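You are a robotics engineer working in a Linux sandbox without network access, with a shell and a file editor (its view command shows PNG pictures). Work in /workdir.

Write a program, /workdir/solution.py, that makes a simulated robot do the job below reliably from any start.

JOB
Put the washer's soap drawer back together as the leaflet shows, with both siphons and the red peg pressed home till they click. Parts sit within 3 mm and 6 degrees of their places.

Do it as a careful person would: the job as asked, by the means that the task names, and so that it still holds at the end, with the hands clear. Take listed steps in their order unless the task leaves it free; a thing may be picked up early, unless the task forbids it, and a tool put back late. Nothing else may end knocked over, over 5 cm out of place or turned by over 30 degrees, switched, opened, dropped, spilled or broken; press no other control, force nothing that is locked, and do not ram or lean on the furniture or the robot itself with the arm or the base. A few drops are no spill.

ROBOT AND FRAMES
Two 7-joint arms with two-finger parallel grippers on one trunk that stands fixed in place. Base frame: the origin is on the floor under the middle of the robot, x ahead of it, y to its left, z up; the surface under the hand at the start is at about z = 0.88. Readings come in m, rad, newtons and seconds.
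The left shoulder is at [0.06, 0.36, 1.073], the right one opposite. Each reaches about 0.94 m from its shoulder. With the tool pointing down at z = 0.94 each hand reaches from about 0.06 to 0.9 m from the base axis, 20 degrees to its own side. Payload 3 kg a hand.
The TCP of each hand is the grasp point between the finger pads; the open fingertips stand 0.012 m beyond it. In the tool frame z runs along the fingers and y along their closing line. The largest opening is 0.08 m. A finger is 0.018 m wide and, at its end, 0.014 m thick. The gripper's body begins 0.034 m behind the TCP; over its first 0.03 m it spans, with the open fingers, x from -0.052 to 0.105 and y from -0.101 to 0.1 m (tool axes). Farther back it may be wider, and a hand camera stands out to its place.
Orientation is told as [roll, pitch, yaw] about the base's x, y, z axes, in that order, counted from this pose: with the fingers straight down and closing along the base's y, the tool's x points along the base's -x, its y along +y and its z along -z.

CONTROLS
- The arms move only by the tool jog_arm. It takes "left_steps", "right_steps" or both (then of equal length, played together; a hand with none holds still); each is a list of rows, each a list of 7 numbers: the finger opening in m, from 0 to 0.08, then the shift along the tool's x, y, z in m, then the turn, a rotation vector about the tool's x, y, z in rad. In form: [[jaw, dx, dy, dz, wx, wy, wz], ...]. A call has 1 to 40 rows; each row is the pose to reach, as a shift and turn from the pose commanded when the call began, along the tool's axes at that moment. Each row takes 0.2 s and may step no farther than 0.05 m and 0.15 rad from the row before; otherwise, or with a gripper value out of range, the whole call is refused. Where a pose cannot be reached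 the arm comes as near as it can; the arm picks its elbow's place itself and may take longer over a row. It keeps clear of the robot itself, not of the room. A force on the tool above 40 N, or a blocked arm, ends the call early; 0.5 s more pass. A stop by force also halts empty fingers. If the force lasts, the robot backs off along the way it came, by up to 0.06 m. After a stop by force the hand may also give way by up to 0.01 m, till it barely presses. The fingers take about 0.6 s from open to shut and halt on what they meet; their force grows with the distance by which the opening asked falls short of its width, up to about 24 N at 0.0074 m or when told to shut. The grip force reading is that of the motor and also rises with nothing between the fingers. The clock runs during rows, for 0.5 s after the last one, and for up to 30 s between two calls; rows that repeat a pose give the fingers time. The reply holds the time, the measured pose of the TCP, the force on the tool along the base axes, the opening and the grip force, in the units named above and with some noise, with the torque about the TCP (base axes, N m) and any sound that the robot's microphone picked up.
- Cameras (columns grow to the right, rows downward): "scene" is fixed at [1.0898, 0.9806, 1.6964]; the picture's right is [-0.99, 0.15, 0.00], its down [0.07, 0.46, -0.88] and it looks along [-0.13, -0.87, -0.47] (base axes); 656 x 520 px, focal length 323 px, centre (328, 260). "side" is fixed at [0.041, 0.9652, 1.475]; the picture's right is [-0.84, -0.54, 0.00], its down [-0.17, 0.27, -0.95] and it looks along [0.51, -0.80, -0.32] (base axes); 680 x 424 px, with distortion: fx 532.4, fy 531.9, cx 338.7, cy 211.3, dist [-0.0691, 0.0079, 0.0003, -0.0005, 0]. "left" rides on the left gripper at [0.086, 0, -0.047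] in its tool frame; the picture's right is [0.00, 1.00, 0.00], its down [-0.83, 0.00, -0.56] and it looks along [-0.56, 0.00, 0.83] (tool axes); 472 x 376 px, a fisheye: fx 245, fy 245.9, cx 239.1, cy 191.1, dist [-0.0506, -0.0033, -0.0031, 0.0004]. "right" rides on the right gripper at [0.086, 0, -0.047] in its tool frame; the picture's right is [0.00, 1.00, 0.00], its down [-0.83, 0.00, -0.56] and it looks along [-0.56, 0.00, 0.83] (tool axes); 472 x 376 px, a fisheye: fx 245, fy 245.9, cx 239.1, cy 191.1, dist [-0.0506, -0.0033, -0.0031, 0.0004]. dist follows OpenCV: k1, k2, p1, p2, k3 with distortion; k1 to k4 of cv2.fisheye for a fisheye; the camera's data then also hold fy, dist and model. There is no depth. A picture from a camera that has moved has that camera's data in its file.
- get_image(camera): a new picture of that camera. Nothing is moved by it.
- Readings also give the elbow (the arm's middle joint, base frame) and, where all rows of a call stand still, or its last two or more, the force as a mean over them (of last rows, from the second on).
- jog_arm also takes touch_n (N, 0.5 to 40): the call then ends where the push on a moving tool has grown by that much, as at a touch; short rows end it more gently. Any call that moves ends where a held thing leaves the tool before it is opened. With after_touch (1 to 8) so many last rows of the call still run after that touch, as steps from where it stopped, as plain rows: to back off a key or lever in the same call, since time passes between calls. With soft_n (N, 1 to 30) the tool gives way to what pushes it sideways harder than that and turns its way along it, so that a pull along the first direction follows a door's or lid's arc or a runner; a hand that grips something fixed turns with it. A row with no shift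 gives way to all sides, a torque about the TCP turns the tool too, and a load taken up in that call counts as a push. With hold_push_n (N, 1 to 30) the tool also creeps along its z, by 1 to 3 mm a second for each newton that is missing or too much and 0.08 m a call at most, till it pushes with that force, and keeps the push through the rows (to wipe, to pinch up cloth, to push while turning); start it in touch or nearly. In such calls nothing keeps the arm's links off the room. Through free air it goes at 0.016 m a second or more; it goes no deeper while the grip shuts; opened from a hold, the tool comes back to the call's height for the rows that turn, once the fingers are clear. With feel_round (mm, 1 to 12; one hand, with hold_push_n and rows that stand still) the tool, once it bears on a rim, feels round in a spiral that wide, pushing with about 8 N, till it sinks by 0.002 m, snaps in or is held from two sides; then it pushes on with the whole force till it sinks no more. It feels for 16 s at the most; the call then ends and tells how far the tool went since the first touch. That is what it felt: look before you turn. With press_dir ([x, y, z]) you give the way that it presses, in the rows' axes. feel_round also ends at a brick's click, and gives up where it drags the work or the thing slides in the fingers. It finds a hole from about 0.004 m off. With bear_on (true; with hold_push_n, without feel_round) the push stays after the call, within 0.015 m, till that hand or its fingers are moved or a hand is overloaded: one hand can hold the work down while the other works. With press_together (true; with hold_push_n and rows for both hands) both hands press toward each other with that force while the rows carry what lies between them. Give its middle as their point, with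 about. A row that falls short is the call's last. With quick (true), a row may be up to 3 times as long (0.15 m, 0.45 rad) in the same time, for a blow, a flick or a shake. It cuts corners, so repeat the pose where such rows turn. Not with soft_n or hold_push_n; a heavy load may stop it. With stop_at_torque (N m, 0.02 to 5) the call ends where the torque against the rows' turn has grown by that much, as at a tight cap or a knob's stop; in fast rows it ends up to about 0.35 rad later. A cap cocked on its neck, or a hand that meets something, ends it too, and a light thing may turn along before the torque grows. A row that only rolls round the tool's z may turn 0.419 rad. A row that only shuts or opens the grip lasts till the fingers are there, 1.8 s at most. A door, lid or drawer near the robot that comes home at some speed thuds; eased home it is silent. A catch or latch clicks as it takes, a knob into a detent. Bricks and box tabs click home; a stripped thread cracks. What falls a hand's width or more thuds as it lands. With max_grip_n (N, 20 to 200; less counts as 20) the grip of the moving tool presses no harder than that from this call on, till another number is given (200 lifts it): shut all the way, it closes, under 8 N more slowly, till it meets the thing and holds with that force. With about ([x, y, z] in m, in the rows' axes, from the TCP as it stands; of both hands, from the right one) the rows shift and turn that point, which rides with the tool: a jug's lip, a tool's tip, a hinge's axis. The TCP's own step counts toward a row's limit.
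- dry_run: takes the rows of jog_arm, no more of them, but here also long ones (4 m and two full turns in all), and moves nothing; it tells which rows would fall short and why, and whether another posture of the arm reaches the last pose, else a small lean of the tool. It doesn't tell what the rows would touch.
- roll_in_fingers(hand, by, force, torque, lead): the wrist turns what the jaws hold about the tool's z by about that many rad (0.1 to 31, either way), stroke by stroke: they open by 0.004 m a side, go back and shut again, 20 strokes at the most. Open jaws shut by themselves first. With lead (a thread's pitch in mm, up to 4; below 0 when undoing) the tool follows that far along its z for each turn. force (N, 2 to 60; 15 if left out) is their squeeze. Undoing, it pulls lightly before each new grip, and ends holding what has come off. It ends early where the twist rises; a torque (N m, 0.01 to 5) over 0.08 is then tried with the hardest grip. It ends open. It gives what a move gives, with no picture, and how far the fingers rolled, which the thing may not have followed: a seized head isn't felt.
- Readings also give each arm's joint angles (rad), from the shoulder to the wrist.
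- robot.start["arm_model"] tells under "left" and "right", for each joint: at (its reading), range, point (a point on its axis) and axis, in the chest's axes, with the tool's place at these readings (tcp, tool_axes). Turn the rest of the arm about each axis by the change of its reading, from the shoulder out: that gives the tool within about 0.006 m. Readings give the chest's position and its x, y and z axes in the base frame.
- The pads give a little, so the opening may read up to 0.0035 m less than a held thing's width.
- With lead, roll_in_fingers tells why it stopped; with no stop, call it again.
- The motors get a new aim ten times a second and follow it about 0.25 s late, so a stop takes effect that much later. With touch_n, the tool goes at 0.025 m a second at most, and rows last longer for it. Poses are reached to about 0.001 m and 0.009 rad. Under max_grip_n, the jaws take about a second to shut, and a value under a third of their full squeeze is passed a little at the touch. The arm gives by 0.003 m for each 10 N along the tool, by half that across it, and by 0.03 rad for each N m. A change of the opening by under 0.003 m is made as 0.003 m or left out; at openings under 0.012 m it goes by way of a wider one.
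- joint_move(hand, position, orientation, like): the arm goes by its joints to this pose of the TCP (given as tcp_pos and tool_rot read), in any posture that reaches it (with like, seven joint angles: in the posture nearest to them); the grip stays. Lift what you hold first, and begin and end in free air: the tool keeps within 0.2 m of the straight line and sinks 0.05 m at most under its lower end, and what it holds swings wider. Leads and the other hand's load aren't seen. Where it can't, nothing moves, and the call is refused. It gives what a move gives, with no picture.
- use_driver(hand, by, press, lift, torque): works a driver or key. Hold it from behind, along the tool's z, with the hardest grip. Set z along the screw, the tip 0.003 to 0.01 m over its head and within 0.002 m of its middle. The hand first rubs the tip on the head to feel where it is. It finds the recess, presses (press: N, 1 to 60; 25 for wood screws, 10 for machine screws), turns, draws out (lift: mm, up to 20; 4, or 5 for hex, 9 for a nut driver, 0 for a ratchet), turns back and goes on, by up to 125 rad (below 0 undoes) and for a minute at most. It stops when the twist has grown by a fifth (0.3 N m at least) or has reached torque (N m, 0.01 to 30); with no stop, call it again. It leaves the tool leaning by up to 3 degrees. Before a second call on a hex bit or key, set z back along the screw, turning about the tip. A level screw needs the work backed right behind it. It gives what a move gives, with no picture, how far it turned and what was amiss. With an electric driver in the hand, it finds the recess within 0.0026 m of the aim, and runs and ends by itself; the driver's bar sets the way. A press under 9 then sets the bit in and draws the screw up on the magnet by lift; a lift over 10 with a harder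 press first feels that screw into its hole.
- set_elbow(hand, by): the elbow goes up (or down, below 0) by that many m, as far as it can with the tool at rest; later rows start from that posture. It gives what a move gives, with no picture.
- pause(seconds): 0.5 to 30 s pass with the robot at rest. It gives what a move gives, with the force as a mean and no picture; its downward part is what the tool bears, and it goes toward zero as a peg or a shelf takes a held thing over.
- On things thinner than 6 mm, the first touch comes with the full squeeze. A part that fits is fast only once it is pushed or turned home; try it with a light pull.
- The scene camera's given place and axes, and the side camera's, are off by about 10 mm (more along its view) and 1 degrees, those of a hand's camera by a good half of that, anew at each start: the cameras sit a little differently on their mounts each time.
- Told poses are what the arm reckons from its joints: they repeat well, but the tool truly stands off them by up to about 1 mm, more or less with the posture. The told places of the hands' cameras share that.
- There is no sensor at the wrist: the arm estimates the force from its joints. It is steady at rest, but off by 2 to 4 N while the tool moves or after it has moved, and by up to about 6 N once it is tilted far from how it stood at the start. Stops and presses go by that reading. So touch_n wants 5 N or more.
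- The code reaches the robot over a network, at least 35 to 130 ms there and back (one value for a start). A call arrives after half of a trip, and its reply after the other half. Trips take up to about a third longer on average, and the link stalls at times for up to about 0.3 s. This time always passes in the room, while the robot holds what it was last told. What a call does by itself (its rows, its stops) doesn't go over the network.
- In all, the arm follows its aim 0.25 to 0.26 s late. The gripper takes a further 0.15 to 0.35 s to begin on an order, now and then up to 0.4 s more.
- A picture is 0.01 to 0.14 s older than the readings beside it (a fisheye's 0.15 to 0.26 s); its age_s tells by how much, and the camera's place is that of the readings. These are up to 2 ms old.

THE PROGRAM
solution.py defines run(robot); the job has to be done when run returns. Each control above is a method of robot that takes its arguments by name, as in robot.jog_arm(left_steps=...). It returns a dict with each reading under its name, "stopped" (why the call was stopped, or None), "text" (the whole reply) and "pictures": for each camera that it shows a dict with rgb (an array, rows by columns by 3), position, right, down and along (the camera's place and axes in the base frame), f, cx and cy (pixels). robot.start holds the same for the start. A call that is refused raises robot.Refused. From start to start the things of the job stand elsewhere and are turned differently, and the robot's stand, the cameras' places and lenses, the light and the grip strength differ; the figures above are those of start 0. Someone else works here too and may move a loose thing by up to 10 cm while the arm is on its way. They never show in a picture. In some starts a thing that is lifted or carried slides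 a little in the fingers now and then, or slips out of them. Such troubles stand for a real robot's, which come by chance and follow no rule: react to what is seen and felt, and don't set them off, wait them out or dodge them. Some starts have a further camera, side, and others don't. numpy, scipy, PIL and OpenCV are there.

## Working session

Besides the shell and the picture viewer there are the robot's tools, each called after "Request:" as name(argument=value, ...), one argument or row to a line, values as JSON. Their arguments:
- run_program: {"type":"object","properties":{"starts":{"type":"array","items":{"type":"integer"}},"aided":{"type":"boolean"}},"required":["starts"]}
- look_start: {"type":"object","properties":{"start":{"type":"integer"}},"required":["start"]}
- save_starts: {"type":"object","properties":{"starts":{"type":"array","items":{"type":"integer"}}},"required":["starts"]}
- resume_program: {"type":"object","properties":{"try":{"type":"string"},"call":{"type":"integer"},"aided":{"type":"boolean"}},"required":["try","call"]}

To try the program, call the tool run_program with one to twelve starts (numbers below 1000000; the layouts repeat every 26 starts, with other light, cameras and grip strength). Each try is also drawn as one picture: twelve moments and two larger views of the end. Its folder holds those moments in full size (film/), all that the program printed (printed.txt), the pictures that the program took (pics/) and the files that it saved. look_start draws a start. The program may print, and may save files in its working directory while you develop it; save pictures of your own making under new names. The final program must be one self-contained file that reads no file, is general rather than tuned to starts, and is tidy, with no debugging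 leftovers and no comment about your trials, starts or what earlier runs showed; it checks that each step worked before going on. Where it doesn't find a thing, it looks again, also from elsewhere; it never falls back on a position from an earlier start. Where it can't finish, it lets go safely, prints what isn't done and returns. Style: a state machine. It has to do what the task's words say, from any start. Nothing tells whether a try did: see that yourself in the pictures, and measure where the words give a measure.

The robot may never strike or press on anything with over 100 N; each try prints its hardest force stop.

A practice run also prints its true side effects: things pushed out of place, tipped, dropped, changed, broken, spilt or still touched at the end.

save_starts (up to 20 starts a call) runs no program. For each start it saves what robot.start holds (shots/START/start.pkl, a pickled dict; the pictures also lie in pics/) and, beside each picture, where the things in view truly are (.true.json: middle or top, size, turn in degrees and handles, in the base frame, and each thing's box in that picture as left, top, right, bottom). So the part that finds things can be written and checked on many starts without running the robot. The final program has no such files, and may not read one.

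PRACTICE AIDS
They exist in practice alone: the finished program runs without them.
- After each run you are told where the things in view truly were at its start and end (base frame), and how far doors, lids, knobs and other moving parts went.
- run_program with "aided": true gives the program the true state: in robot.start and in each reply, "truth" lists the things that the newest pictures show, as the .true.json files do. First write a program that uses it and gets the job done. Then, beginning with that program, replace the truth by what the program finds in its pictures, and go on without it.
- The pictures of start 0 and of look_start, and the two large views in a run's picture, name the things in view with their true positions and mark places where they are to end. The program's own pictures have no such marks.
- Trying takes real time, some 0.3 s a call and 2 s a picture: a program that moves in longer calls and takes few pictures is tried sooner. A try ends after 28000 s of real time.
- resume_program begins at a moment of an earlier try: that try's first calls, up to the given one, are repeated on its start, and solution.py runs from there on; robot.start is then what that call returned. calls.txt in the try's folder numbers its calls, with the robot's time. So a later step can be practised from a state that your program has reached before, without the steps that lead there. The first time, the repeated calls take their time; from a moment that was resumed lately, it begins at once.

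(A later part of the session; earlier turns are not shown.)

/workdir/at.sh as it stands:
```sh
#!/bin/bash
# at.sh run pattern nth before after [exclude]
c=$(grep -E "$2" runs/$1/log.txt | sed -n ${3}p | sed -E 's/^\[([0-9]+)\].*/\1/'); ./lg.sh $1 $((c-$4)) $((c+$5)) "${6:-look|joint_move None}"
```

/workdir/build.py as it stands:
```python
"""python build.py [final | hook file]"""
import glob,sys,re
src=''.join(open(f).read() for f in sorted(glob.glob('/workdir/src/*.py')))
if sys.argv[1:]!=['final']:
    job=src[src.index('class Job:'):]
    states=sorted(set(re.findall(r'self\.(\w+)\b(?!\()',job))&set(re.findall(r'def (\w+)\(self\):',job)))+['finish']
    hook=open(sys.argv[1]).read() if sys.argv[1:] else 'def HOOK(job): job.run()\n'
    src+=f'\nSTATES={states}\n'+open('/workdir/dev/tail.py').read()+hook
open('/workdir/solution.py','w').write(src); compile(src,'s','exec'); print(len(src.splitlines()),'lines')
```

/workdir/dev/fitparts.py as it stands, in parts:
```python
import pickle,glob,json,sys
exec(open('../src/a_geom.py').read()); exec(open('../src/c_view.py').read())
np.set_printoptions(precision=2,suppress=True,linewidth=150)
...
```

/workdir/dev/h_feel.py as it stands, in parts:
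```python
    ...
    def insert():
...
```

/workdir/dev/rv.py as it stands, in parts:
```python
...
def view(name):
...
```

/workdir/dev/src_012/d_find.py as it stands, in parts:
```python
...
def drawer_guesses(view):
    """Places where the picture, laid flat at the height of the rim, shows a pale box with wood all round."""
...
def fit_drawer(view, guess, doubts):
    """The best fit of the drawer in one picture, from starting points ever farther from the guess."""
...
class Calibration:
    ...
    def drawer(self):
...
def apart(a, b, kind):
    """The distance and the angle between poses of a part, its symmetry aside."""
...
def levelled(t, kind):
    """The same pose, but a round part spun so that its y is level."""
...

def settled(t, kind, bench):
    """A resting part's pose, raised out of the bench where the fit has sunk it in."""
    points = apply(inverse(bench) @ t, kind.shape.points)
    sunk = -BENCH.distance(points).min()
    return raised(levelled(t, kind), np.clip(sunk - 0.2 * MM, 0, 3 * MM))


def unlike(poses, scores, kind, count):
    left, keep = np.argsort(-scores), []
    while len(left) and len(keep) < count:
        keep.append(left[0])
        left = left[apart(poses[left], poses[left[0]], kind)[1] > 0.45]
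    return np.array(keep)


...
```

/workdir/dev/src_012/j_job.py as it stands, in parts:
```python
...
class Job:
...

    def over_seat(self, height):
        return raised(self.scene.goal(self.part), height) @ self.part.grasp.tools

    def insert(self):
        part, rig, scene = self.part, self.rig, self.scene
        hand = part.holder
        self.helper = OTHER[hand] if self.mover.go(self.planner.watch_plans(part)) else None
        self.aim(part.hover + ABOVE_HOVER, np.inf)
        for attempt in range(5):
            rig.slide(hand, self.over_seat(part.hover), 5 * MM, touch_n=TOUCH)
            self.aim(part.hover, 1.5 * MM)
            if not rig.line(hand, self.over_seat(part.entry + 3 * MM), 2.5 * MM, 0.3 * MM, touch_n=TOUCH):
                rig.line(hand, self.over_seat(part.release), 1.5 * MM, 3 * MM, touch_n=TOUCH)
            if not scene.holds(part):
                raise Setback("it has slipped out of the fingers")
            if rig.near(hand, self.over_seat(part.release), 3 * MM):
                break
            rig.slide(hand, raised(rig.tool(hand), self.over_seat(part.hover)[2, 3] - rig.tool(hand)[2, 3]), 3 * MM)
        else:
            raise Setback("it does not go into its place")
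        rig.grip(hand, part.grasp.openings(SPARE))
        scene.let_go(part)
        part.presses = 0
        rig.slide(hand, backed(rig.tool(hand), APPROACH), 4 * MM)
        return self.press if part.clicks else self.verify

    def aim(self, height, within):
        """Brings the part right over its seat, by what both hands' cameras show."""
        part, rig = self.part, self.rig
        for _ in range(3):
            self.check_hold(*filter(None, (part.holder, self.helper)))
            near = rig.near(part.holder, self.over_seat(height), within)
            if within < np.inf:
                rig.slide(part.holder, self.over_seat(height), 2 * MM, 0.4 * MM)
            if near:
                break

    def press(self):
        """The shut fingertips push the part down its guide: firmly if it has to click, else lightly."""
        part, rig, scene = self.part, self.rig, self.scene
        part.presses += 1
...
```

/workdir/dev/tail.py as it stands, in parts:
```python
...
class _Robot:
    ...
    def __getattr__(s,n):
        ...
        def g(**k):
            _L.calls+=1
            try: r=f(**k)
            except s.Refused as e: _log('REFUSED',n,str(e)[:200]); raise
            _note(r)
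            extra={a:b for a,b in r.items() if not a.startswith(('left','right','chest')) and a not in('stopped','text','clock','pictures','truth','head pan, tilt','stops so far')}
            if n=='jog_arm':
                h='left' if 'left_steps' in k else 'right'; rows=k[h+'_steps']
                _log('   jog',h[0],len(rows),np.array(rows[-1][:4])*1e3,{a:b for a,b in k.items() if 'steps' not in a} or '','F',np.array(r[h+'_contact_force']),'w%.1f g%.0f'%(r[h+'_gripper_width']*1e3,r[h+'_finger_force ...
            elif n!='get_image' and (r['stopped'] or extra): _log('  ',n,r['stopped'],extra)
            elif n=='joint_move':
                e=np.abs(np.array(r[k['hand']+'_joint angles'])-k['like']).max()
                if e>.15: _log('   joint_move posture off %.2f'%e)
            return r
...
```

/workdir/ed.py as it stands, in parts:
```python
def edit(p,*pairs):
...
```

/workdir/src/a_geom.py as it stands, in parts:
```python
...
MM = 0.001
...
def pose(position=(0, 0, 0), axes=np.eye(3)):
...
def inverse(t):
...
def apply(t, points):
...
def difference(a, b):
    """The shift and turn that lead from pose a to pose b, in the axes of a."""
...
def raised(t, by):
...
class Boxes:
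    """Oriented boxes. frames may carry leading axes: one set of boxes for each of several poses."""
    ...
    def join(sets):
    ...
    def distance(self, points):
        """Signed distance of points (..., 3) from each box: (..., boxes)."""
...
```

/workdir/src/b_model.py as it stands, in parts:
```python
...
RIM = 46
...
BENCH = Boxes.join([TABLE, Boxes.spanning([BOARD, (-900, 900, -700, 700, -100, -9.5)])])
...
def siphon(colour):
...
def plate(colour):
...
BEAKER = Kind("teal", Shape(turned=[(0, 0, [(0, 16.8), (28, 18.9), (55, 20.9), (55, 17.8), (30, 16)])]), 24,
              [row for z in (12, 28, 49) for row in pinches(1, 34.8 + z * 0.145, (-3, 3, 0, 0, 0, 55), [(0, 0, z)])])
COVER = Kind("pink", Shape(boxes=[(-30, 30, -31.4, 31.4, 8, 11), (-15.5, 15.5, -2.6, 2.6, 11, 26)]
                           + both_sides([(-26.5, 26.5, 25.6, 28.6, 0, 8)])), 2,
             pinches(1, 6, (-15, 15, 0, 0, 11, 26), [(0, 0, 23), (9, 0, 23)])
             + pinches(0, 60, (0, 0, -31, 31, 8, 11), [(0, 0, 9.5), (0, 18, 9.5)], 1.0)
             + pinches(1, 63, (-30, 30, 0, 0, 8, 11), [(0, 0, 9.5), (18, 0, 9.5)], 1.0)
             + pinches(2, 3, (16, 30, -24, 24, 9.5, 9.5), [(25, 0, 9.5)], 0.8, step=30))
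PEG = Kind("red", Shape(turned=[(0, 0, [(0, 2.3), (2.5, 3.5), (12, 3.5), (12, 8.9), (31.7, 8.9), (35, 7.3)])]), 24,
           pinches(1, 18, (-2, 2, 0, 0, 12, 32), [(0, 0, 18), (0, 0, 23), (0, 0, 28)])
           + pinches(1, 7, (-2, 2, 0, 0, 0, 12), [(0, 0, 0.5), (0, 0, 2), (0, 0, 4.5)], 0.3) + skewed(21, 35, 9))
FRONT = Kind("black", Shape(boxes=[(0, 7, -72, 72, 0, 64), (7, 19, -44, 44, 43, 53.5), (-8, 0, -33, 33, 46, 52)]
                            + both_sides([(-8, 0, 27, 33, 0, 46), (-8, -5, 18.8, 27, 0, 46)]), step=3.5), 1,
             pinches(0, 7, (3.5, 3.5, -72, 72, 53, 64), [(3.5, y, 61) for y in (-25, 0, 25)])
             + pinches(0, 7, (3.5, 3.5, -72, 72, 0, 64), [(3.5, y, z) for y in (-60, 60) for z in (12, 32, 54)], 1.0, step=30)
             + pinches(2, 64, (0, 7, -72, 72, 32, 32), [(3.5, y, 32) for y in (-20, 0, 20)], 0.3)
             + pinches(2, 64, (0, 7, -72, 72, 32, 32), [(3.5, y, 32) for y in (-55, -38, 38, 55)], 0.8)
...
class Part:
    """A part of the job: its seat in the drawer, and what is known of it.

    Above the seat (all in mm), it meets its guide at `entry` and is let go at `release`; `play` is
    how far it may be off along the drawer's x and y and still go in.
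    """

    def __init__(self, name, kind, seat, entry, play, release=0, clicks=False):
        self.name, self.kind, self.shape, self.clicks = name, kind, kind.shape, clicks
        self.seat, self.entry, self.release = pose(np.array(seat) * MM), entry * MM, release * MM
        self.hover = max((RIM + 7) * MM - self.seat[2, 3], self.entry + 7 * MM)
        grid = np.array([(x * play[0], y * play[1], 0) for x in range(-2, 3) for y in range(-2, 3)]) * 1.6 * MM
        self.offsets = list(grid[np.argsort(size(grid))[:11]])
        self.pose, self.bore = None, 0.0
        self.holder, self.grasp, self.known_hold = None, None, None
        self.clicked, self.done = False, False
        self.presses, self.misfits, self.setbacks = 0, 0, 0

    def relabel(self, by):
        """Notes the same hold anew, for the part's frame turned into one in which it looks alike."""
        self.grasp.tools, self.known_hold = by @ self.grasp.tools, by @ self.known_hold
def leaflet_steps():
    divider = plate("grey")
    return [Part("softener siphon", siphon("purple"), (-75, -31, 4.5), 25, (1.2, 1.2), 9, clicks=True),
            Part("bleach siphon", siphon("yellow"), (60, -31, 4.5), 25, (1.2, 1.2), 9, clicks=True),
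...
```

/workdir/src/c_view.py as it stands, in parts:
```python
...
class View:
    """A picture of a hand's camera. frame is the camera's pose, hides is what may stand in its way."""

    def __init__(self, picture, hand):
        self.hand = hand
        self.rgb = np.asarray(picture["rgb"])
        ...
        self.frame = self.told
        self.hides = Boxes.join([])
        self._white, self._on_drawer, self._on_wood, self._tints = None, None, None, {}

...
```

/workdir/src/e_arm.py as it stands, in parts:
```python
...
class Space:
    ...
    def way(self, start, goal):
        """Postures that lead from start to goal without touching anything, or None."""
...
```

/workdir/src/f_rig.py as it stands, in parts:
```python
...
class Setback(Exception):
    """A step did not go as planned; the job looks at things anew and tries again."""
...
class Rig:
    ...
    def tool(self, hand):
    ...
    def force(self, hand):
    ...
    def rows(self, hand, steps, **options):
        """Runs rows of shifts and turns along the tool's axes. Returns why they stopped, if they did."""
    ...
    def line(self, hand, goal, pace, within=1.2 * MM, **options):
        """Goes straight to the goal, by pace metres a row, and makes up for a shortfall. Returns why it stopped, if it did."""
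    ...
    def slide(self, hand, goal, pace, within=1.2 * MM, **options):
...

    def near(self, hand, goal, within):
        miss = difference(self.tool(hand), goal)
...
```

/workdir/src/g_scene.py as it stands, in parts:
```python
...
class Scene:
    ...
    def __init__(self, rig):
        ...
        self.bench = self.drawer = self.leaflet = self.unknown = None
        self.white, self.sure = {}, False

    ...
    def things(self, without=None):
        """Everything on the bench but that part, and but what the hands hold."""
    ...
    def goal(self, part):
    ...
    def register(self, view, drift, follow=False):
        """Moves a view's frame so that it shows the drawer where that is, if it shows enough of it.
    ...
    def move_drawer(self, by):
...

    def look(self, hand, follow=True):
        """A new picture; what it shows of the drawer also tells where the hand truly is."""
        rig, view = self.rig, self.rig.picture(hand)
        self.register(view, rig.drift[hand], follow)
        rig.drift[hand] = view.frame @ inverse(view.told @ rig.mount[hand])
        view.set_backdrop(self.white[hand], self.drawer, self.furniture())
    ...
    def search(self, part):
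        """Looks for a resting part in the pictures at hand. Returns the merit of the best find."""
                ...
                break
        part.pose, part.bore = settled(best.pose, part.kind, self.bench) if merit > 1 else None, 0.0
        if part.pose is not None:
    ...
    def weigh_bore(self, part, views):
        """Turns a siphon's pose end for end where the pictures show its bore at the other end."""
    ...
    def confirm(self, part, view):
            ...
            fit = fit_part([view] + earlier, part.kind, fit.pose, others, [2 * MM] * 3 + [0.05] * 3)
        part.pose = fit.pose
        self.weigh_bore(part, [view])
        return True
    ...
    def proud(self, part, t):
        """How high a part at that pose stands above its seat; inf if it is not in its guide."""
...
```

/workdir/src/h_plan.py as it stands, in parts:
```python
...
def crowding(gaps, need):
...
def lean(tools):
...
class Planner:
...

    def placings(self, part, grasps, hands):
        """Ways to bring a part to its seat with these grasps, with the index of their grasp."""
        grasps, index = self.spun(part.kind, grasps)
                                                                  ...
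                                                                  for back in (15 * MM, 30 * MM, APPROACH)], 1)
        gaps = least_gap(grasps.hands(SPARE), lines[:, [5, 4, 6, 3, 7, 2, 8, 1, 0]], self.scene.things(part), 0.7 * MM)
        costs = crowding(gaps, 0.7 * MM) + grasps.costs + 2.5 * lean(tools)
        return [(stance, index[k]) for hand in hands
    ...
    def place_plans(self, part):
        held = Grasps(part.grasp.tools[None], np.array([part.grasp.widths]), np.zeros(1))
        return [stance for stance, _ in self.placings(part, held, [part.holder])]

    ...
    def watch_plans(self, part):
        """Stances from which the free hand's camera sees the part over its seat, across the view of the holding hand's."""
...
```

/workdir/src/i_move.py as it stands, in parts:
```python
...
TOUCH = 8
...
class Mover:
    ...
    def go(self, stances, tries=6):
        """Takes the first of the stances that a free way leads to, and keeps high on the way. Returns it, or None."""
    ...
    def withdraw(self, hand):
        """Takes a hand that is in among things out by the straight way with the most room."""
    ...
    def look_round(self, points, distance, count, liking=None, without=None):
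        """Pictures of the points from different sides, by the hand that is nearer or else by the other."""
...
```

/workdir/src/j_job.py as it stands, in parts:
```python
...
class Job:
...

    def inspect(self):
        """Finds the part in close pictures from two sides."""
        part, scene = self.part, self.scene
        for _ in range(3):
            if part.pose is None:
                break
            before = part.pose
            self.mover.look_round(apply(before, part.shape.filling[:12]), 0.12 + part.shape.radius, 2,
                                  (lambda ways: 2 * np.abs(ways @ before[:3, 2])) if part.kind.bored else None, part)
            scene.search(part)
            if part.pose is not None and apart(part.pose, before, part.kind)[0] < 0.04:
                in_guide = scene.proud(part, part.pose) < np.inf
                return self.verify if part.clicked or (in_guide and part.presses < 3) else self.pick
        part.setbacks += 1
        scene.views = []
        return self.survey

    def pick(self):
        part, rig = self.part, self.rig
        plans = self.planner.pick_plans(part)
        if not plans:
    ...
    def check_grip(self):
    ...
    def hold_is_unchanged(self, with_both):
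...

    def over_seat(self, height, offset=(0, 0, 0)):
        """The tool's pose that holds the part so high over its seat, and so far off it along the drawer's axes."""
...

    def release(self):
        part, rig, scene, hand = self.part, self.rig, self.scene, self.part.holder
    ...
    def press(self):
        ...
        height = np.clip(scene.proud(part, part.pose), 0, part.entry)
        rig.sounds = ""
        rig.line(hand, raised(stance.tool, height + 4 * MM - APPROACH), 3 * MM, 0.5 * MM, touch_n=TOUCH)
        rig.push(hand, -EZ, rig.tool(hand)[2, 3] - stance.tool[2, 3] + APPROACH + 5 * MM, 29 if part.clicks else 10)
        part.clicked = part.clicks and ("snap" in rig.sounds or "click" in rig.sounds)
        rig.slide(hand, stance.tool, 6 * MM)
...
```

```bash
cd /workdir && ./lg.sh 013_start16 249 310 "joint_move None" | head -60; python dev/ov.py 013_start16 259,280; cat dev/ov.py | head -40
```

```text
[249] look r n285 s0.74 drift [0.3 -0.5 -1.4] dr [1.9 -2 0.1]
[249] search bleach siphon merit 1.65 bore 10 err [-0.3 -1 1.5] tilt 96/90 t1
[249] STATE pick bleach siphon
[249] pick_plans 21 r c10.3 lean17 w19 at[8.4 -2.3 4.7] t21
[250] jog r 1 [47.6 0 0 0] {'max_grip_n': 26} F [-0.4 1.2 1.3] w46.9 g0 z72.0 
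[253] jog r 1 [28 0 0 0] {'max_grip_n': 26} F [-0.8 -0.7 -0.1] w28.9 g0 z73.5 
[256] look r n225 s0.85 drift [0.4 -0.6 -1.7] dr [1.9 -2 0.1]
[256] confirm True [-2.3 -0.4 1.2] [-0.3 3.6 0.7] bore 11 err [0.7 -0.7 0.3] tilt 93/90
[257] jog r 9 [28 -1.8 0.3 41.1] T8 F [-1.5 -0.9 1.3] w28.9 g0 z34.4 
[259] look r n55 s0.58 drift [0.8 -0.7 -1.7] dr [1.9 -2 0.1]
[259] confirm True [0.8 -0.8 0.1] [-1.3 -1.6 -0.8] bore 14 err [0.9 -0.4 0.6] tilt 95/90
[260] jog r 3 [28 1.4 -1 1.7] T8 F [-0.7 -0.5 0] w28.9 g0 z33.1 
[261] jog r 9 [28 -0.3 -0.3 16.2] T8 F [0.5 -0.8 1.7] w28.9 g0 z20.9 TOUCH@9; 
[261] SETBACK the fingers met something on the way in
[261] STATE recover bleach siphon
[262] jog r 15 [28 5.2 7.9 -59.3] T15 F [-0.4 -1 -0.1] w28.9 g0 z80.0 
[262] STATE choose bleach siphon
[262] STATE inspect bleach siphon
[263] jog r 1 [80 0 0 0] {'max_grip_n': 26} F [-0.3 -0.9 0] w79.6 g0 z79.8 
[268] look r n103 s0.96 drift [1.7 -0.3 -1.8] dr [1.9 -2 0.1]
[272] look r n434 s0.69 drift [0.8 -0.5 0.3] dr [1.7 -2 0]
[272] search bleach siphon merit 1.60 bore 12 err [0.5 -0.9 -0.1] tilt 92/90 t0
[272] STATE pick bleach siphon
[272] pick_plans 26 r c10.8 lean2 w39 at[9 0 19.5] t4
[273] jog r 1 [55 0 0 0] {'max_grip_n': 26} F [-0.8 0.4 1.2] w55.8 g0 z89.1 
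[277] look r n411 s0.83 drift [0.2 1 -0.5] dr [1.5 -1.7 0]
[277] confirm True [-1.3 0.6 -1.2] [0.7 3.1 0.8] bore 12 err [-0.7 -1.2 -0.3] tilt 89/90
[278] jog r 8 [55 0.1 1.7 38.1] T8 F [-1.2 0.6 0.5] w55.8 g0 z34.8 
[280] look r n157 s0.62 drift [0.7 0.6 0.1] dr [1.5 -1.7 0]
[280] confirm True [-0.8 -0.6 0.3] [-0.9 0.8 0.8] bore 12 err [-0.4 -0.9 -0.8] tilt 88/90
[281] jog r 2 [55 -0.2 -0.1 1.8] T8 F [-0.7 0.2 1.5] w55.8 g0 z33.5 
[282] jog r 9 [55 0.1 0.5 16.1] T8 F [-0.1 0.6 1.9] w55.4 g0 z27.9 TOUCH@7; 
[282] SETBACK the fingers met something on the way in
[282] STATE recover bleach siphon
[283] jog r 15 [55 -1.7 -2.3 -59.9] T15 F [-0.2 0.5 0.1] w55.8 g0 z87.9 
[283] STATE choose bleach siphon
[283] STATE inspect bleach siphon
[284] jog r 1 [80 0 0 0] {'max_grip_n': 26} F [0 0.5 0.1] w79.6 g0 z87.9 
[288] look r n121 s0.95 drift [0.5 -0.5 -0.3] dr [1.5 -1.7 0]
[292] look r n486 s0.69 drift [0 -1 -0.9] dr [1.6 -1.9 -0]
[292] search bleach siphon merit 1.74 bore 10 err [0.1 -0.9 -0.4] tilt 90/90 t1
[292] STATE pick bleach siphon
[292] pick_plans 26 r c10.5 lean0 w39 at[6 0 19.5] t4
[293] jog r 1 [48 0 0 0] {'max_grip_n': 26} F [-0.9 1.4 2.3] w49.6 g0 z103.3 
[298] look r n261 s0.88 drift [-0.2 -0.6 -1.3] dr [1.4 -1.7 -0.1]
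[298] confirm True [-0.5 0.1 0.2] [0.1 2.9 -1.6] bore 10 err [0.3 -0.9 0.1] tilt 88/90
[299] jog r 8 [48 0.9 -0.2 37.8] T8 F [-0.4 -0.8 1.1] w49.6 g0 z31.7 
[301] look r n100 s0.92 drift [0.6 0 -0.8] dr [1.4 -1.7 -0.1]
[301] confirm True [0.7 -0.3 0.1] [-0.3 -1.7 -0] bore 10 err [0.4 -0.8 0.2] tilt 89/90
[302] jog r 2 [48 -0.8 0.5 1.5] T8 F [-0.8 -0.1 -0.3] w49.6 g0 z30.5 
[303] jog r 9 [48 0.4 -0.1 16.1] T8 F [-0.6 -0.6 1.4] w49.6 g0 z14.1 
[304] jog r 1 [0 0 0 0] {'max_grip_n': 26} F [-0.5 -0.6 1.4] w38.8 g26 z14.2 
[306] jog r 6 [0 -0.5 0.2 -16] T20 F [-0.9 0.3 0.1] w38.8 g26 z30.2 
[307] jog r 6 [0 -1.3 0.6 -44] F [0.1 -0.2 -0.3] w38.8 g25 z74.7 
[307] STATE hold bleach siphon
[309] look r n288 s0.89 drift [-0.2 -0.6 -1.1] dr [1.4 -1.6 -0.1]
[309] hold merit 2.07 1 shift [1.1 0.7 -0.4] [0.1 0.1 -0] bore 10 err [-0.5 -1.1 1.3] tilt 89/90
[309] place_plans 0 t0
[309] go 0 None t0
[309] STATE hand_over bleach siphon
"""ov.py run call[,call...] [r]: overlays of the events that end at these calls"""
exec(open('/workdir/dev/data.py').read())
def runlog(run): return pickle.load(open(f'/workdir/runs/{run}/log.pkl','rb'))
def runview(run,L,call):
    c,h,frame,told,hf,hh=[p for p in L['pics'] if p[0]==call][0]
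    fs=sorted(glob.glob(f'/workdir/runs/{run}/pics/*.png'),key=lambda f:int(f.split('/')[-1].split('_')[0])); f=fs[len(fs)-len(L['pics'])+[p[0] for p in L['pics']].index(call)]
    j=json.load(open(f[:-3]+'json')); j['rgb']=cv2.imread(f)[:,:,::-1]
    v=View(j,h); v.frame=frame; v.hides=Boxes(hf,hh); v.call=call; return v
def restore(run,L,call):
    k=max((k for k in L['snaps'] if k[0]<=call),key=lambda k:k[0]); k=[x for x in L['snaps'] if x[0]==k[0]][-1]; s=pickle.loads(L['snaps'][k])
    job=Job(FakeRobot(L['start'])); S=job.scene; S.bench,S.drawer,S.leaflet,S.white=s['scene']; job.rig.order,job.rig.mount,job.rig.drift=s['rig']; job.rig.reply=s['reply']
    for p,x in zip(S.parts,s['parts']):
        p.pose,p.bore,p.holder,g,p.clicked,p.done=x; p.grasp=g and Grasps(*g)
    job.part=None if s['part'] is None else S.parts[s['part']]; return job
PARTS={p.name:p for p in leaflet_steps()}
def overlay(v,shape,T,r=None,out=300):
    c=spot(T,shape.middle); r=r or max(25,1.5*v.focal[0]*shape.radius/size(v.eye-c)); im=crop(v,v.rgb,c,r,out); u0=v.pixels(c)
    e=Edges(v,shape,T,1.5)
    for p in v.pixels(apply(T,e.points)): cv2.circle(im,tuple(np.round(((p-u0)*out/2/r+out/2)*8).astype(int)),7,(0,255,0),-1,cv2.LINE_AA,3)
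    return im
if __name__=='__main__':
    run=sys.argv[1]; L=runlog(run); ims=[];names=[]
    for call in sys.argv[2].split(','):
        if call[0]=='p':
            v=runview(run,L,int(call[1:])); ims.append(cv2.resize(v.rgb[:,48:424],(300,300))); names.append(call); continue
        for e in L['ev']:
            if e['call']==int(call) and e['pose'] is not None:
                for c,h,fr in e['views'][-3:]:
                    ims.append(overlay(runview(run,L,c),PARTS[e['name']].shape,e['pose'],float(sys.argv[3]) if sys.argv[3:] else None)); names.append(f"{c}{h[0]} {e['kind']}")
    sheet(ims,'a.png',min(5,len(ims)),names)
```

```bash
cd /workdir && python dev/ov.py 013_start16 p256,p259,p277,p280,p301
```

```text
(no output)
```

View /workdir/v/a.png

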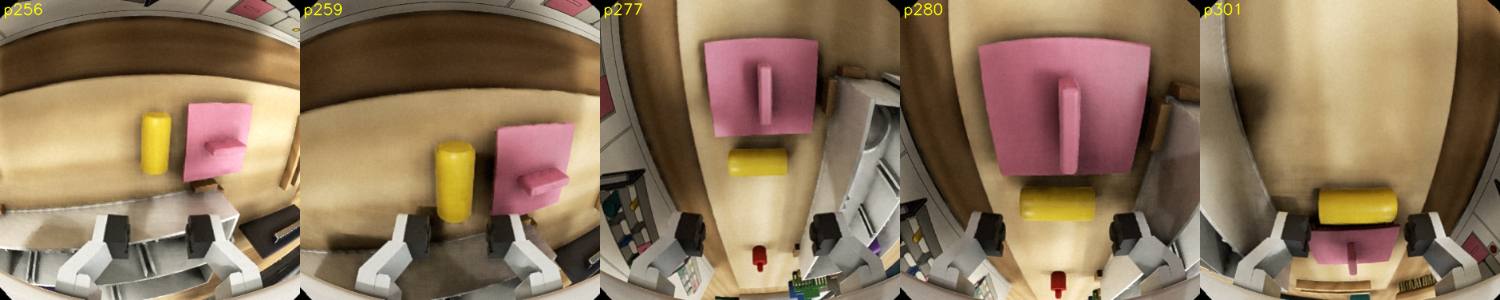

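```bash
cd /workdir && cat > /tmp/e1.py <<'EOF'
import sys; sys.path.insert(0,'/workdir')
from ed import edit
edit('src/b_model.py',
('    Above the seat (all in mm), it meets', '        self.pose, self.bore = None, 0.0'),
'''    Above the seat (all in mm), it meets its guide at `entry`, is sure to be in it below `inside`,
    and is let go at `release`.
    """

    def __init__(self, name, kind, seat, entry, inside, release=0, clicks=False):
        self.name, self.kind, self.shape, self.clicks = name, kind, kind.shape, clicks
        self.seat, self.entry, self.inside, self.release = pose(np.array(seat) * MM), entry * MM, inside * MM, release * MM
        self.hover = max((RIM + 7) * MM - self.seat[2, 3], self.entry + 7 * MM)
''',
('    return [Part("softener siphon"', None),
'''    return [Part("softener siphon", siphon("purple"), (-75, -31, 4.5), 25, 14, 9, clicks=True),
            Part("bleach siphon", siphon("yellow"), (60, -31, 4.5), 25, 14, 9, clicks=True),
            Part("first divider", divider, (0, -31, 4), 42, 13),
            Part("second divider", divider, (40, 31, 4), 42, 13),
            Part("fluff sieve", plate("green"), (-80, 31, 4), 42, 13),
            Part("liquid gate", plate("blue"), (-20, 31, 4), 42, 13),
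            Part("measuring beaker", BEAKER, (78, 31, 4), 7, 1.8),
            Part("softener cover", COVER, (-78, -31, 38), 8, 2.4),
            Part("release peg", PEG, (-125, 0, 18.5), 11.5, 9, 5.5, clicks=True),
            Part("drawer front", FRONT, (122, 0, 0), 46, 14)]
''')
EOF
cat ed.py; ./lg.sh 015_start7 0 3000 "joint_move None" | grep -nE "feel|STATE insert" | head -30; cat runs/015_start7/printed.txt runs/015_start13/printed.txt runs/014_start13/printed.txt | cut -c1-330
```

```text
def edit(p,*pairs):
    p='/workdir/'+p; s=open(p).read()
    for a,b in zip(pairs[::2],pairs[1::2]):
        if isinstance(a,tuple):
            i=s.index(a[0]); j=s.index(a[1],i+1) if a[1] else len(s); s=s[:i]+b+s[j:]
        else:
            assert s.count(a)==1,(s.count(a),a); s=s.replace(a,b)
    open(p,'w').write(s)
94:[188] jog l 3 [0 0 0 0] {'hold_push_n': 8, 'feel_round': 3, 'press_dir': [-0.039322395030119375, 0.0011353312151155485, 0.9992259305362898]} F [1.2 -5.1 6.8] w4.1 g24 z77
239:[372] jog r 3 [0 0 0 0] {'hold_push_n': 20, 'feel_round': 3, 'press_dir': [0.3135117274857485, -0.0005699824133761194, 0.9495841573241101]} F [-0.1 0.9 0.5] w17.2 g24 z50
306:[453] jog r 3 [0 0 0 0] {'hold_push_n': 8, 'feel_round': 3, 'press_dir': [-0.020043247472578195, -0.0020571909507048442, 0.9997969974870573]} F [-1.1 0.1 0.2] w6.5 g33 z6
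315:[463] jog r 3 [0 0 0 0] {'hold_push_n': 8, 'feel_round': 3, 'press_dir': [-0.018535688481450506, -0.0009670444051628794, 0.9998277316926265]} F [0.8 0.1 0.7] w6.5 g33 z66
324:[473] jog r 3 [0 0 0 0] {'hold_push_n': 8, 'feel_round': 3, 'press_dir': [-0.014710290202019156, 0.003940179747031011, 0.9998840344388523]} F [2 -1.6 7.4] w6.5 g33 z66.1 
334:[484] jog r 3 [0 0 0 0] {'hold_push_n': 8, 'feel_round': 3, 'press_dir': [-0.03350036680040001, -0.0006440071324973419, 0.9994384976850874]} F [3.2 -3.4 6.2] w6.5 g34 z66
first divider (0, 0) 32.5>32.5 [0. 0.] | (0, 2) 32.9>32.9 [0. 0.] | (2.5, -1.5) 41.7>35.9 [-0.2  0.4] | (0, 0) 34.1>34.1 [0. 0.] |
softener cover (0, 0) -0.0>-0.0 [0. 0.] | (0, 2) 0.6>0.6 [0. 0.] | (2.5, 0) 0.5>0.5 [0. 0.] | (0, 0) 0.3>0.3 [0. 0.] |
release peg (1.5, 1.5) 12.0>2.7 [-2.7 -3.2] |
drawer front (0, 0) 37.3>37.3 [0. 0.] snap| (1.5, 0) 46.5>0.1 [-1.6  0.3] | (-1.5, 0) 45.6>-0.5 [2.9 1.3] | (0, 2) 42.1>-0.5 [-0.5 -0.7] | (1, -2) 45.6>0.7 [-0.8  2.8] | (0, 0) 37.0>37.0 [0. 0.] |
Not done: softener siphon, bleach siphon, second divider, fluff sieve, liquid gate, measuring beaker
calls 511 pics 100 clock 894 cpu 140 wall 1013
first divider (0, 0) 32.8>32.8 [0. 0.] | (0, 2) 33.7>33.7 [0. 0.] | (2.5, -1.5) 41.4>0.5 [-2.2  1.1] | (0, 0) 32.2>32.2 [0. 0.] |
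softener cover (0, 0) -0.1>-0.1 [0. 0.] | (0, 2) -0.0>-0.0 [0. 0.] | (2.5, 0) 0.1>0.1 [0. 0.] | (0, 0) -0.2>-0.2 [0. 0.] |
release peg (1.5, 1.5) 6.4>2.8 [-0.4 -2.8] |
drawer front: the fingers met something on the way in
drawer front (0, 0) 46.6>0.7 [-1.9  0.8] | (1.5, 0) 46.7>0.8 [-1.7  0.1] | (-1.5, 0) 46.7>0.7 [1.8 0.2] | (0, 2) 46.7>0.4 [-0.3 -3.4] | (1, -2) 46.2>0.5 [-2.3  1.7] | (0, 0) 46.5>0.4 [-3.4  2.2] |
Not done: softener siphon, bleach siphon, second divider, fluff sieve, liquid gate, measuring beaker
calls 478 pics 92 clock 795 cpu 122 wall 916
A 3.1>-0.5>-0.6 2.6>0.5>-0.1 5.4>-0.8>-0.8 1.2>1.2>1.2 1.3>1.3>1.3
B 4.3>3.4>3.1 4.4>2.9>2.5 4.5>4.0>3.9 4.2>4.1>4.1 4.9>5.2>5.0
C 4.6>4.4>4.6 4.7>3.8>2.3 4.9>2.8>2.3 4.6>4.3>3.6 4.7>3.2>2.8
D 3.0>3.3>2.9 3.4>3.2>2.8 3.4>1.0>0.7 3.9>1.6>0.6 3.4>3.2>3.2
calls 745 pics 10 clock 1292 cpu 11 wall 898
```

```bash
cd /workdir && python /tmp/e1.py && python - <<'EOF'
import re,glob
for f in sorted(glob.glob('runs/01[235]_*/log.txt')):
    L=[(int(m[1]),m[2],int(m[3]),float(m[4])) for m in re.finditer(r'\[(\d+)\]   look (\w) n(\d+) s([\d.]+)',open(f).read())]
    low=[(c,h,n,s) for c,h,n,s in L if n>100 and s<0.45]
    print(f[5:-8],len(L),len(low),low[:7])
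EOF
./at.sh 013_start1 "STATE insert release peg" 1 0 45 "joint_move None" | cut -c1-150
```

```text
012_start0 133 0 []
012_start10 231 7 [(234, 'l', 599, 0.38), (354, 'l', 209, 0.44), (396, 'r', 311, 0.43), (418, 'r', 311, 0.44), (832, 'r', 229, 0.44), (942, 'l', 547, 0.43), (1110, 'l', 144, 0.39)]
012_start19 190 0 []
012_start22 88 0 []
012_start25 161 0 []
012_start5 192 0 []
013_start1 234 79 [(829, 'r', 108, 0.11), (852, 'l', 201, 0.4), (855, 'r', 126, 0.06), (859, 'r', 122, 0.05), (861, 'l', 165, 0.38), (868, 'r', 128, 0.02), (871, 'r', 113, 0.02)]
013_start13 206 0 []
013_start16 206 0 []
013_start2 171 0 []
013_start3 167 0 []
013_start7 239 0 []
015_start13 80 0 []
015_start7 88 0 []
[810] STATE insert release peg
[810] watch_plans 43 l c3.0 lean31 t2
[814] look r n124 s0.83 drift [-0.4 0 -1.1] dr [-0.3 0.4 -0.3]
[816] look l n364 s0.72 drift [-0.1 0.8 -0.8] dr [-0.3 0.4 -0.3]
[816] hold merit 1.65 2 shift [0.8 -0.6 1.4] [0.2 0.3 -0] bore 0 err [0.1 0.5 1.2] tilt 0/1
[817] jog r 7 [0 9.5 0.5 33.6] T8 F [-0.3 1 1.3] w17.1 g24 z83.0
[819] look r n108 s0.79 drift [0.1 0 -1.1] dr [-0.3 0.4 -0.3]
[821] look l n195 s0.76 drift [-0.2 0.7 -0.5] dr [-0.3 0.4 -0.3]
[821] hold merit 1.67 2 shift [-0.3 -0.1 0.1] [-0.1 -0.1 0] bore 0 err [-0.4 -0.5 0.6] tilt 0/0
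[822] jog r 8 [0 4.1 0.1 17.9] T8 F [-1 0.1 1.2] w17.1 g25 z64.2
[823] jog r 1 [0 0.2 -0.1 1.3] T8 F [0 1.4 0.5] w17.1 g26 z63.1
[824] jog r 1 [0 1 -0.2 1.5] T8 F [-1 1.1 1] w17.1 g25 z61.0
[825] jog r 6 [0 2.9 -0.1 8.2] T8 F [-1.7 1 2.2] w17.1 g25 z56.5 TOUCH@6; 
[826] jog r 4 [0 -2.5 0.1 -9] F [0.5 -0.2 -1.8] w17.1 g25 z65.0
[827] jog r 4 [0 -5.1 0.2 -17.1] T8 F [-1.2 -0.1 -1.7] w17.1 g25 z83.9
[829] look r n108 s0.11 drift [0.1 0 -1.1] dr [-0.3 0.4 -0.3]
[831] look l n189 s0.51 drift [-0.2 0.7 -0.5] dr [-0.3 0.4 -0.3]
[831] hold merit 1.45 2 shift [-0.9 -0.4 0.1] [-0.3 2.4 0.1] bore 0 err [1 0.2 1.2] tilt 3/0
[832] jog r 8 [0 6.4 0.6 17.9] T8 F [-2.7 -0.2 5] w17.1 g25 z68.0
[833] jog r 3 [0 1.6 -0.1 5.2] T8 F [-4 -0.1 9.9] w17.1 g25 z65.1
[834] jog r 2 [0 1.1 0 3.8] T8 F [-5.7 -0.8 14.7] w17.1 g25 z64.1
[835] jog r 8 [0 3.6 0.1 11.5] T8 F [-1.1 -1.4 -1.2] w17.1 g25 z61.2 TOUCH@6; 
[836] jog r 2 [0 -1.4 0 -4.2] F [-1.1 1.3 -1.5] w17.1 g25 z66.8
[837] jog r 1 [0 1.2 -0.9 0.9] F [-1.4 0.8 -1.3] w17.1 g25 z65.4
[838] jog r 1 [0 -1.4 0.9 1.3] T8 F [-0.7 -0.6 -1.6] w17.1 g25 z64.2
[839] jog r 1 [0 0.3 -0.3 1.6] T8 F [-0.5 0.3 -1.4] w17.1 g25 z63.3
[840] jog r 1 [0 1 -0.1 2] T8 F [-1.3 2.1 -1.5] w17.1 g25 z60.8
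[841] jog r 6 [0 3 -0.5 8.2] T8 F [-1.2 1.1 -1.7] w17.1 g24 z60.6 TOUCH@4; 
[842] jog r 2 [0 -1.5 0 -4.8] F [-1.3 -0.4 -1.6] w17.1 g25 z65.2
[843] jog r 1 [0 1.3 1.8 0.2] T8 F [-0.5 2.3 -1] w17.1 g25 z65.2
[844] jog r 2 [0 1.3 -0.1 2.3] T8 F [-1.1 1.3 -0.5] w17.1 g25 z62.3
[845] jog r 1 [0 0 0.2 1.3] T8 F [-0.9 1.1 -1.1] w17.1 g25 z61.4
[846] jog r 7 [0 2.6 -0.1 8.9] T8 F [-0.8 0.6 -1.7] w17.1 g26 z60.9 TOUCH@6; 
[847] jog r 2 [0 -1.5 0 -4.5] F [-0.7 -1 -2] w17.1 g25 z65.7
[848] jog r 4 [0 -5.3 -1 -16] T8 F [-0.4 -1.1 -3.4] w17.1 g25 z82.8
[850] look r n99 s0.21 drift [0.1 0 -1.1] dr [-0.3 0.4 -0.3]
[852] look l n201 s0.40 drift [-0.2 0.7 -0.5] dr [-0.3 0.4 -0.3]
[852] hold merit 1.24 2 shift [-3.6 0.5 0.6] [-0.2 11.6 0] bore 0 err [0.3 0.4 1.9] tilt 12/4
[853] jog r 15 [0 -18.3 0.5 -57.1] T15 F [-0.8 1.4 -2.1] w17.1 g25 z142.4
[853] STATE hold release peg
[855] look r n126 s0.06 drift [0 0 -1.1] dr [-0.3 0.4 -0.3]
[855] hold merit 1.38 1 shift [-2.5 0.3 1.4] [0.2 10 -0.1] bore 0 err [-0.6 -0.6 -0] tilt 22/18
[855] watch_plans 66 l c2.8 lean41 t2
```

```bash
cd /workdir && cat > /tmp/e2.py <<'EOF'
import sys; sys.path.insert(0,'/workdir')
from ed import edit
edit('src/f_rig.py',
'''    def near(self, hand, goal, within):''',
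'''    def feel_down(self, hand, force, reach):
        """Bears straight down and feels round, that far, for a way in."""
        self.rows(hand, np.zeros((3, 6)), hold_push_n=force, feel_round=reach / MM, press_dir=(-self.tool(hand)[2, :3]).tolist())

    def heard_click(self):
        """Whether something has clicked since this was last asked."""
        sounds, self.sounds = self.sounds, ""
        return "snap" in sounds or "click" in sounds

    def near(self, hand, goal, within):''')
edit('src/c_view.py',
'''    """A picture of a hand's camera. frame is the camera's pose, hides is what may stand in its way."""''',
'''    """A picture of a hand's camera.

    frame is the camera's pose, hides is what may stand in its way, support is how well it bears out the drawer's pose.
    """''',
'''        self.hides = Boxes.join([])
        self._white''','''        self.hides, self.support = Boxes.join([]), 1.0
        self._white''')
edit('src/d_find.py',
('def settled(t, kind, bench):','def unlike('),
'''def settled(t, shape, bench):
    """A resting part's pose, raised out of the bench where the fit has sunk it in."""
    sunk = -BENCH.distance(apply(inverse(bench) @ t, shape.points)).min()
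    return raised(t, np.clip(sunk - 0.2 * MM, 0, 3 * MM))


''')
edit('src/g_scene.py',
'''        self.white, self.sure = {}, False''','''        self.white, self.sure, self.misses = {}, False, 0''',
'''        self.register(view, rig.drift[hand], follow)
''','''        fit = self.register(view, rig.drift[hand], follow)
        if fit.count > 60:
            view.support = fit.support
            self.misses = self.misses + 1 if fit.support < 0.3 else 0
        if self.misses > 2:
            self.refind_drawer(view)
''',
'''    def look(self, hand, follow=True):''',
'''    def refind_drawer(self, view):
        guesses = [guess for guess in [self.drawer] + drawer_guesses(view) if guess[:3, 0] @ self.drawer[:3, 0] > 0]
        fit = max((fit_drawer(view, guess, [6 * MM, 14 * MM]) for guess in guesses), key=lambda fit: fit.support)
        if fit.support > 0.6 and fit.count > 150:
            self.move_drawer(difference(self.drawer, fit.pose))
            self.misses = 0
        if self.misses == 0 or any(part.holder for part in self.parts):
            raise Setback("the drawer is not where it was")

    def look(self, hand, follow=True):''',
'''settled(best.pose, part.kind, self.bench) if merit > 1''','''settled(levelled(best.pose, part.kind), part.shape, self.bench) if merit > 1''',
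'''        part.pose = fit.pose
        self.weigh_bore(part, [view])''','''        part.pose = fit.pose if part.holder else settled(fit.pose, part.shape, self.bench)
        self.weigh_bore(part, [view])''')
edit('src/h_plan.py',
'''    def placings(self, part, grasps, hands):
        """Ways to bring a part to its seat with these grasps, with the index of their grasp."""''',
'''    def placings(self, part, grasps, hands, need=0.7 * MM):
        """Ways to bring a part to its seat with these grasps and that much room for the hand, with the index of their grasp."""''',
'''self.scene.things(part), 0.7 * MM)
        costs = crowding(gaps, 0.7 * MM) + grasps.costs + 2.5 * lean(tools)''','''self.scene.things(part), need)
        costs = crowding(gaps, need) + grasps.costs + 2.5 * lean(tools)''',
'''self.placings(part, held, [part.holder])]''','''self.placings(part, held, [part.holder], -0.8 * MM)]''')
edit('src/j_job.py',
('    def inspect(self):','    def pick(self):'),
'''    def inspect(self):
        """Finds the part in close pictures from two sides; for a siphon, from toward its ends till one shows the bore."""
        part, scene = self.part, self.scene
        for attempt in range(3):
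            if part.pose is None:
                break
            before, end_on = part.pose, (2 + 3 * attempt) * part.kind.bored
            self.mover.look_round(apply(before, part.shape.filling[:12]), 0.12 + part.shape.radius, 2,
                                  lambda ways: end_on * np.abs(ways @ before[:3, 2]), part)
            scene.search(part)
            if part.pose is not None and apart(part.pose, before, part.kind)[0] < 0.04:
                if part.clicked or (scene.proud(part, part.pose) < np.inf and part.presses < 3):
                    return self.verify
                if attempt or not part.kind.bored or part.bore > 8:
                    return self.pick
        part.setbacks += 1
        scene.views = []
        return self.survey

''',
('    def over_seat(self','    def release(self):'),
'''    def over_seat(self, height):
        """The tool's pose that holds the part so high over its seat."""
        return raised(self.scene.goal(self.part) @ self.part.grasp.tools, height)

    def height(self):
        return self.rig.tool(self.part.holder)[2, 3] - self.over_seat(0)[2, 3]

    def insert(self):
        """Aims by what both hands' cameras show; where the part does not go in, it aims anew."""
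        part, rig = self.part, self.rig
        watched = self.mover.go(self.planner.watch_plans(part)) is not None
        if not self.hold_is_unchanged(watched):
            return self.hold
        for reach in (3 * MM, 3 * MM, 5 * MM):
            rig.slide(part.holder, self.over_seat(part.hover), 5 * MM, touch_n=TOUCH)
            if not self.hold_is_unchanged(watched):
                self.mover.withdraw(part.holder)
                return self.hold
            if self.lower(reach) or self.sticks():
                return self.release
        part.misfits += 1
        raise Setback("it does not go into its place")

    def lower(self, reach):
        """Lowers the part into its guide, feeling round where it meets something. Tells whether it went in."""
        part, rig, hand = self.part, self.rig, self.part.holder
        rig.heard_click()
        if not any(rig.line(hand, self.over_seat(part.entry + height), 2.5 * MM, np.inf, touch_n=TOUCH)
                   for height in (5 * MM, 3 * MM, 1.5 * MM)):
            rig.line(hand, self.over_seat(part.release - 1.5 * MM), 1.5 * MM, 3 * MM, touch_n=TOUCH)
        self.check_grip()
        if self.height() > part.inside:
            rig.feel_down(hand, 12 if part.clicks else 8, reach)
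            self.check_grip()
            if self.height() > part.release + 1.5 * MM and self.force_borne() < TOUCH:
                rig.line(hand, raised(rig.tool(hand), part.release - 1.5 * MM - self.height()), 1.5 * MM, 3 * MM, touch_n=TOUCH)
        part.clicked = rig.heard_click() and part.clicks
        return part.clicked or self.height() < part.inside

    def force_borne(self):
        return self.rig.force(self.part.holder)[2]

    def sticks(self):
        """Raises the part a little. If the light drawer comes along, the part is in after all and goes down again."""
        rig, hand = self.rig, self.part.holder
        before, start = self.scene.look(hand, follow=False).support, rig.tool(hand)
        rig.line(hand, raised(start, 6 * MM), 2 * MM, touch_n=15)
        if self.scene.look(hand, follow=False).support > 0.55 * before:
            return False
        rig.line(hand, start, 2 * MM, touch_n=TOUCH)
        return True

''',
'''        rig.sounds = ""
''','''        rig.heard_click()
''',
'''        part.clicked = part.clicks and ("snap" in rig.sounds or "click" in rig.sounds)''',
'''        part.clicked |= rig.heard_click() and part.clicks''')
EOF
python /tmp/e2.py; grep -n "settled(" -r src dev/*.py | head; ./at.sh 015_start7 "feel_round" 1 3 3 "joint_move None"; grep -E "feel_round" runs/015_start*/log.txt runs/014*/log.txt | sed -E "s/.*press_dir[^}]*\}//" | cut -c1-260 | head -30
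```

```text
src/g_scene.py:145:        part.pose, part.bore = settled(levelled(best.pose, part.kind), part.shape, self.bench) if merit > 1 else None, 0.0
src/g_scene.py:172:        part.pose = fit.pose if part.holder else settled(fit.pose, part.shape, self.bench)
src/d_find.py:239:def settled(t, shape, bench):
dev/data.py:46:    for p in S.parts: p.pose=settled(fd['poses'].get(p.name),p.kind,S.bench)
[185] jog l 1 [0 -0.6 -0.1 1.7] T8 F [-0.2 -0.1 0.2] w4.1 g24 z86.1 
[186] jog l 1 [0 0.8 0.5 1.4] T8 F [-1.7 -0.4 0.3] w4.1 g24 z85.3 
[187] jog l 8 [0 -0.8 0.1 11] T8 F [0.2 -0.9 -1.8] w4.1 g24 z82.9 TOUCH@7; 
[188] jog l 3 [0 0 0 0] {'hold_push_n': 8, 'feel_round': 3, 'press_dir': [-0.039322395030119375, 0.0011353312151155485, 0.9992259305362898]} F [1.2 -5.1 6.8] w4.1 g24 z77
[189] jog l 3 [0 -1 2.5 -13.2] F [-0.5 -0.2 -0.4] w4.1 g24 z84.9 
[190] jog l 2 [0 -1.1 -2.4 -5.4] F [-1.8 -2.2 -0.9] w4.1 g24 z90.0 
 F [ 0.7 -0.5  1.1] w4.0 g28 z42.2 stopped in row 3 (left hand): it sank and bears again, or is held from two sides; the commanded pose is now the measured one {'the left tool went since the first touch': [0.0013, 0.0016, -0.0408], 'stopped in row 3 (left hand
 F [ 0.7  0.9 -1.1] w17.0 g28 z52.9 stopped in row 3 (right hand): it sank and bears again, or is held from two sides; the commanded pose is now the measured one {'the right tool went since the first touch': [-0.0029, 0.0004, -0.0029], 'stopped in row 3 (right
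 F [-2.8 -0.7  2. ] w6.5 g28 z69.0 stopped in row 3 (right hand): it sank and bears again, or is held from two sides; the commanded pose is now the measured one {'the right tool went since the first touch': [0.001, 0.0019, -0.0459], 'stopped in row 3 (right ha
 F [-0.9 -0.2  0.6] w6.5 g28 z69.0 stopped in row 3 (right hand): it sank and bears again, or is held from two sides; the commanded pose is now the measured one {'the right tool went since the first touch': [0.0, 0.0013, -0.046], 'stopped in row 3 (right hand)
 F [-1.9  0.9  2.1] w6.5 g28 z68.9 stopped in row 3 (right hand): it sank and bears again, or is held from two sides; the commanded pose is now the measured one {'the right tool went since the first touch': [0.0004, -0.0019, -0.046], 'stopped in row 3 (right h
 F [-1.   1.5 -1.8] w6.5 g28 z68.5 stopped in row 3 (right hand): it sank and bears again, or is held from two sides; the commanded pose is now the measured one {'the right tool went since the first touch': [-0.0024, -0.0009, -0.0009], 'stopped in row 3 (right
 F [ 0.  -1.2 -1.7] w6.5 g28 z68.0 stopped in row 3 (right hand): it sank and bears again, or is held from two sides; the commanded pose is now the measured one {'the right tool went since the first touch': [0.0021, 0.0022, -0.0456], 'stopped in row 3 (right h
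 F [-2.5 -0.2 -0.6] w6.5 g28 z67.8 stopped in row 3 (right hand): it sank and bears again, or is held from two sides; the commanded pose is now the measured one {'the right tool went since the first touch': [0.0026, 0.0027, 0.0], 'stopped in row 3 (right hand)
 F [ 1.2 -5.1  6.8] w4.1 g24 z77.1  {'the left tool went since the first touch': [0.0002, 0.0001, -0.0054]}
 F [-0.1  0.9  0.5] w17.2 g24 z50.2 stopped in row 3 (right hand): it sank and bears again, or is held from two sides; the commanded pose is now the measured one {'the right tool went since the first touch': [-0.0035, 0.0026, -0.0093], 'stopped in row 3 (right
 F [-1.1  0.1  0.2] w6.5 g33 z66.0 stopped in row 3 (right hand): it sank and bears again, or is held from two sides; the commanded pose is now the measured one {'the right tool went since the first touch': [0.0003, 0.0013, -0.046], 'stopped in row 3 (right ha
 F [0.8 0.1 0.7] w6.5 g33 z66.2 stopped in row 3 (right hand): it sank and bears again, or is held from two sides; the commanded pose is now the measured one {'the right tool went since the first touch': [0.0013, -0.003, -0.046], 'stopped in row 3 (right hand)
 F [ 2.  -1.6  7.4] w6.5 g33 z66.1  {'the right tool went since the first touch': [-0.0018, 0.0006, -0.0004]}
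 F [ 3.2 -3.4  6.2] w6.5 g34 z66.3  {'the right tool went since the first touch': [0.0019, 0.0006, -0.0012]}
 F [0.3 1.8 1.1] w39.8 g27 z59.5 stopped in row 3 (right hand): it sank and bears again, or is held from two sides; the commanded pose is now the measured one {'the right tool went since the first touch': [-0.0012, -0.0016, -0.003], 'stopped in row 3 (right ha
 F [-5.2 -3.   8.4] w40.0 g28 z60.5  {'the right tool went since the first touch': [0.0019, 0.0071, -0.002]}
 F [-1.6  0.2  1.3] w39.8 g27 z59.2 stopped in row 3 (right hand): it sank and bears again, or is held from two sides; the commanded pose is now the measured one {'the right tool went since the first touch': [0.0011, 0.0003, -0.0064], 'stopped in row 3 (right 
```

```bash
cd /workdir && cat > /tmp/e3.py <<'EOF'
import sys; sys.path.insert(0,'/workdir')
from ed import edit
edit('src/j_job.py',
''' and self.force_borne() < TOUCH:''',''':''',
'''    def force_borne(self):
        return self.rig.force(self.part.holder)[2]

''','')
edit('dev/data.py','settled(fd[\'poses\'].get(p.name),p.kind,S.bench)','settled(levelled(fd[\'poses\'].get(p.name),p.kind),p.shape,S.bench)')
edit('dev/tail.py',"{a:b for a,b in k.items() if 'steps' not in a} or ''","{a:b for a,b in k.items() if 'steps' not in a and a!='press_dir'} or ''")
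EOF
python /tmp/e3.py; cat dev/h_bk.py | head -5; cat > dev/h_st.py <<'EOF'
RESUME=('013_start1',810)
def HOOK(job):
    job.part.inside=0; job.rig.feel_down=lambda *a:None
    job.MOST_SETBACKS=3; job.check_all=lambda:None
    job.scene.parts[-1].setbacks=99
    state=job.insert
    while state: state=state()
EOF
python build.py dev/h_st.py
```

```text
RESUME=('013_start13',500)
def HOOK(job):
    part,rig,S=job.part,job.rig,job.scene; hand=part.holder
    w=job.mover.go(job.planner.watch_plans(part)) is not None; job.hold_is_unchanged(w)
    def H(): return (rig.tool(hand)[2,3]-job.over_seat(0)[2,3])*1e3
2354 lines
```

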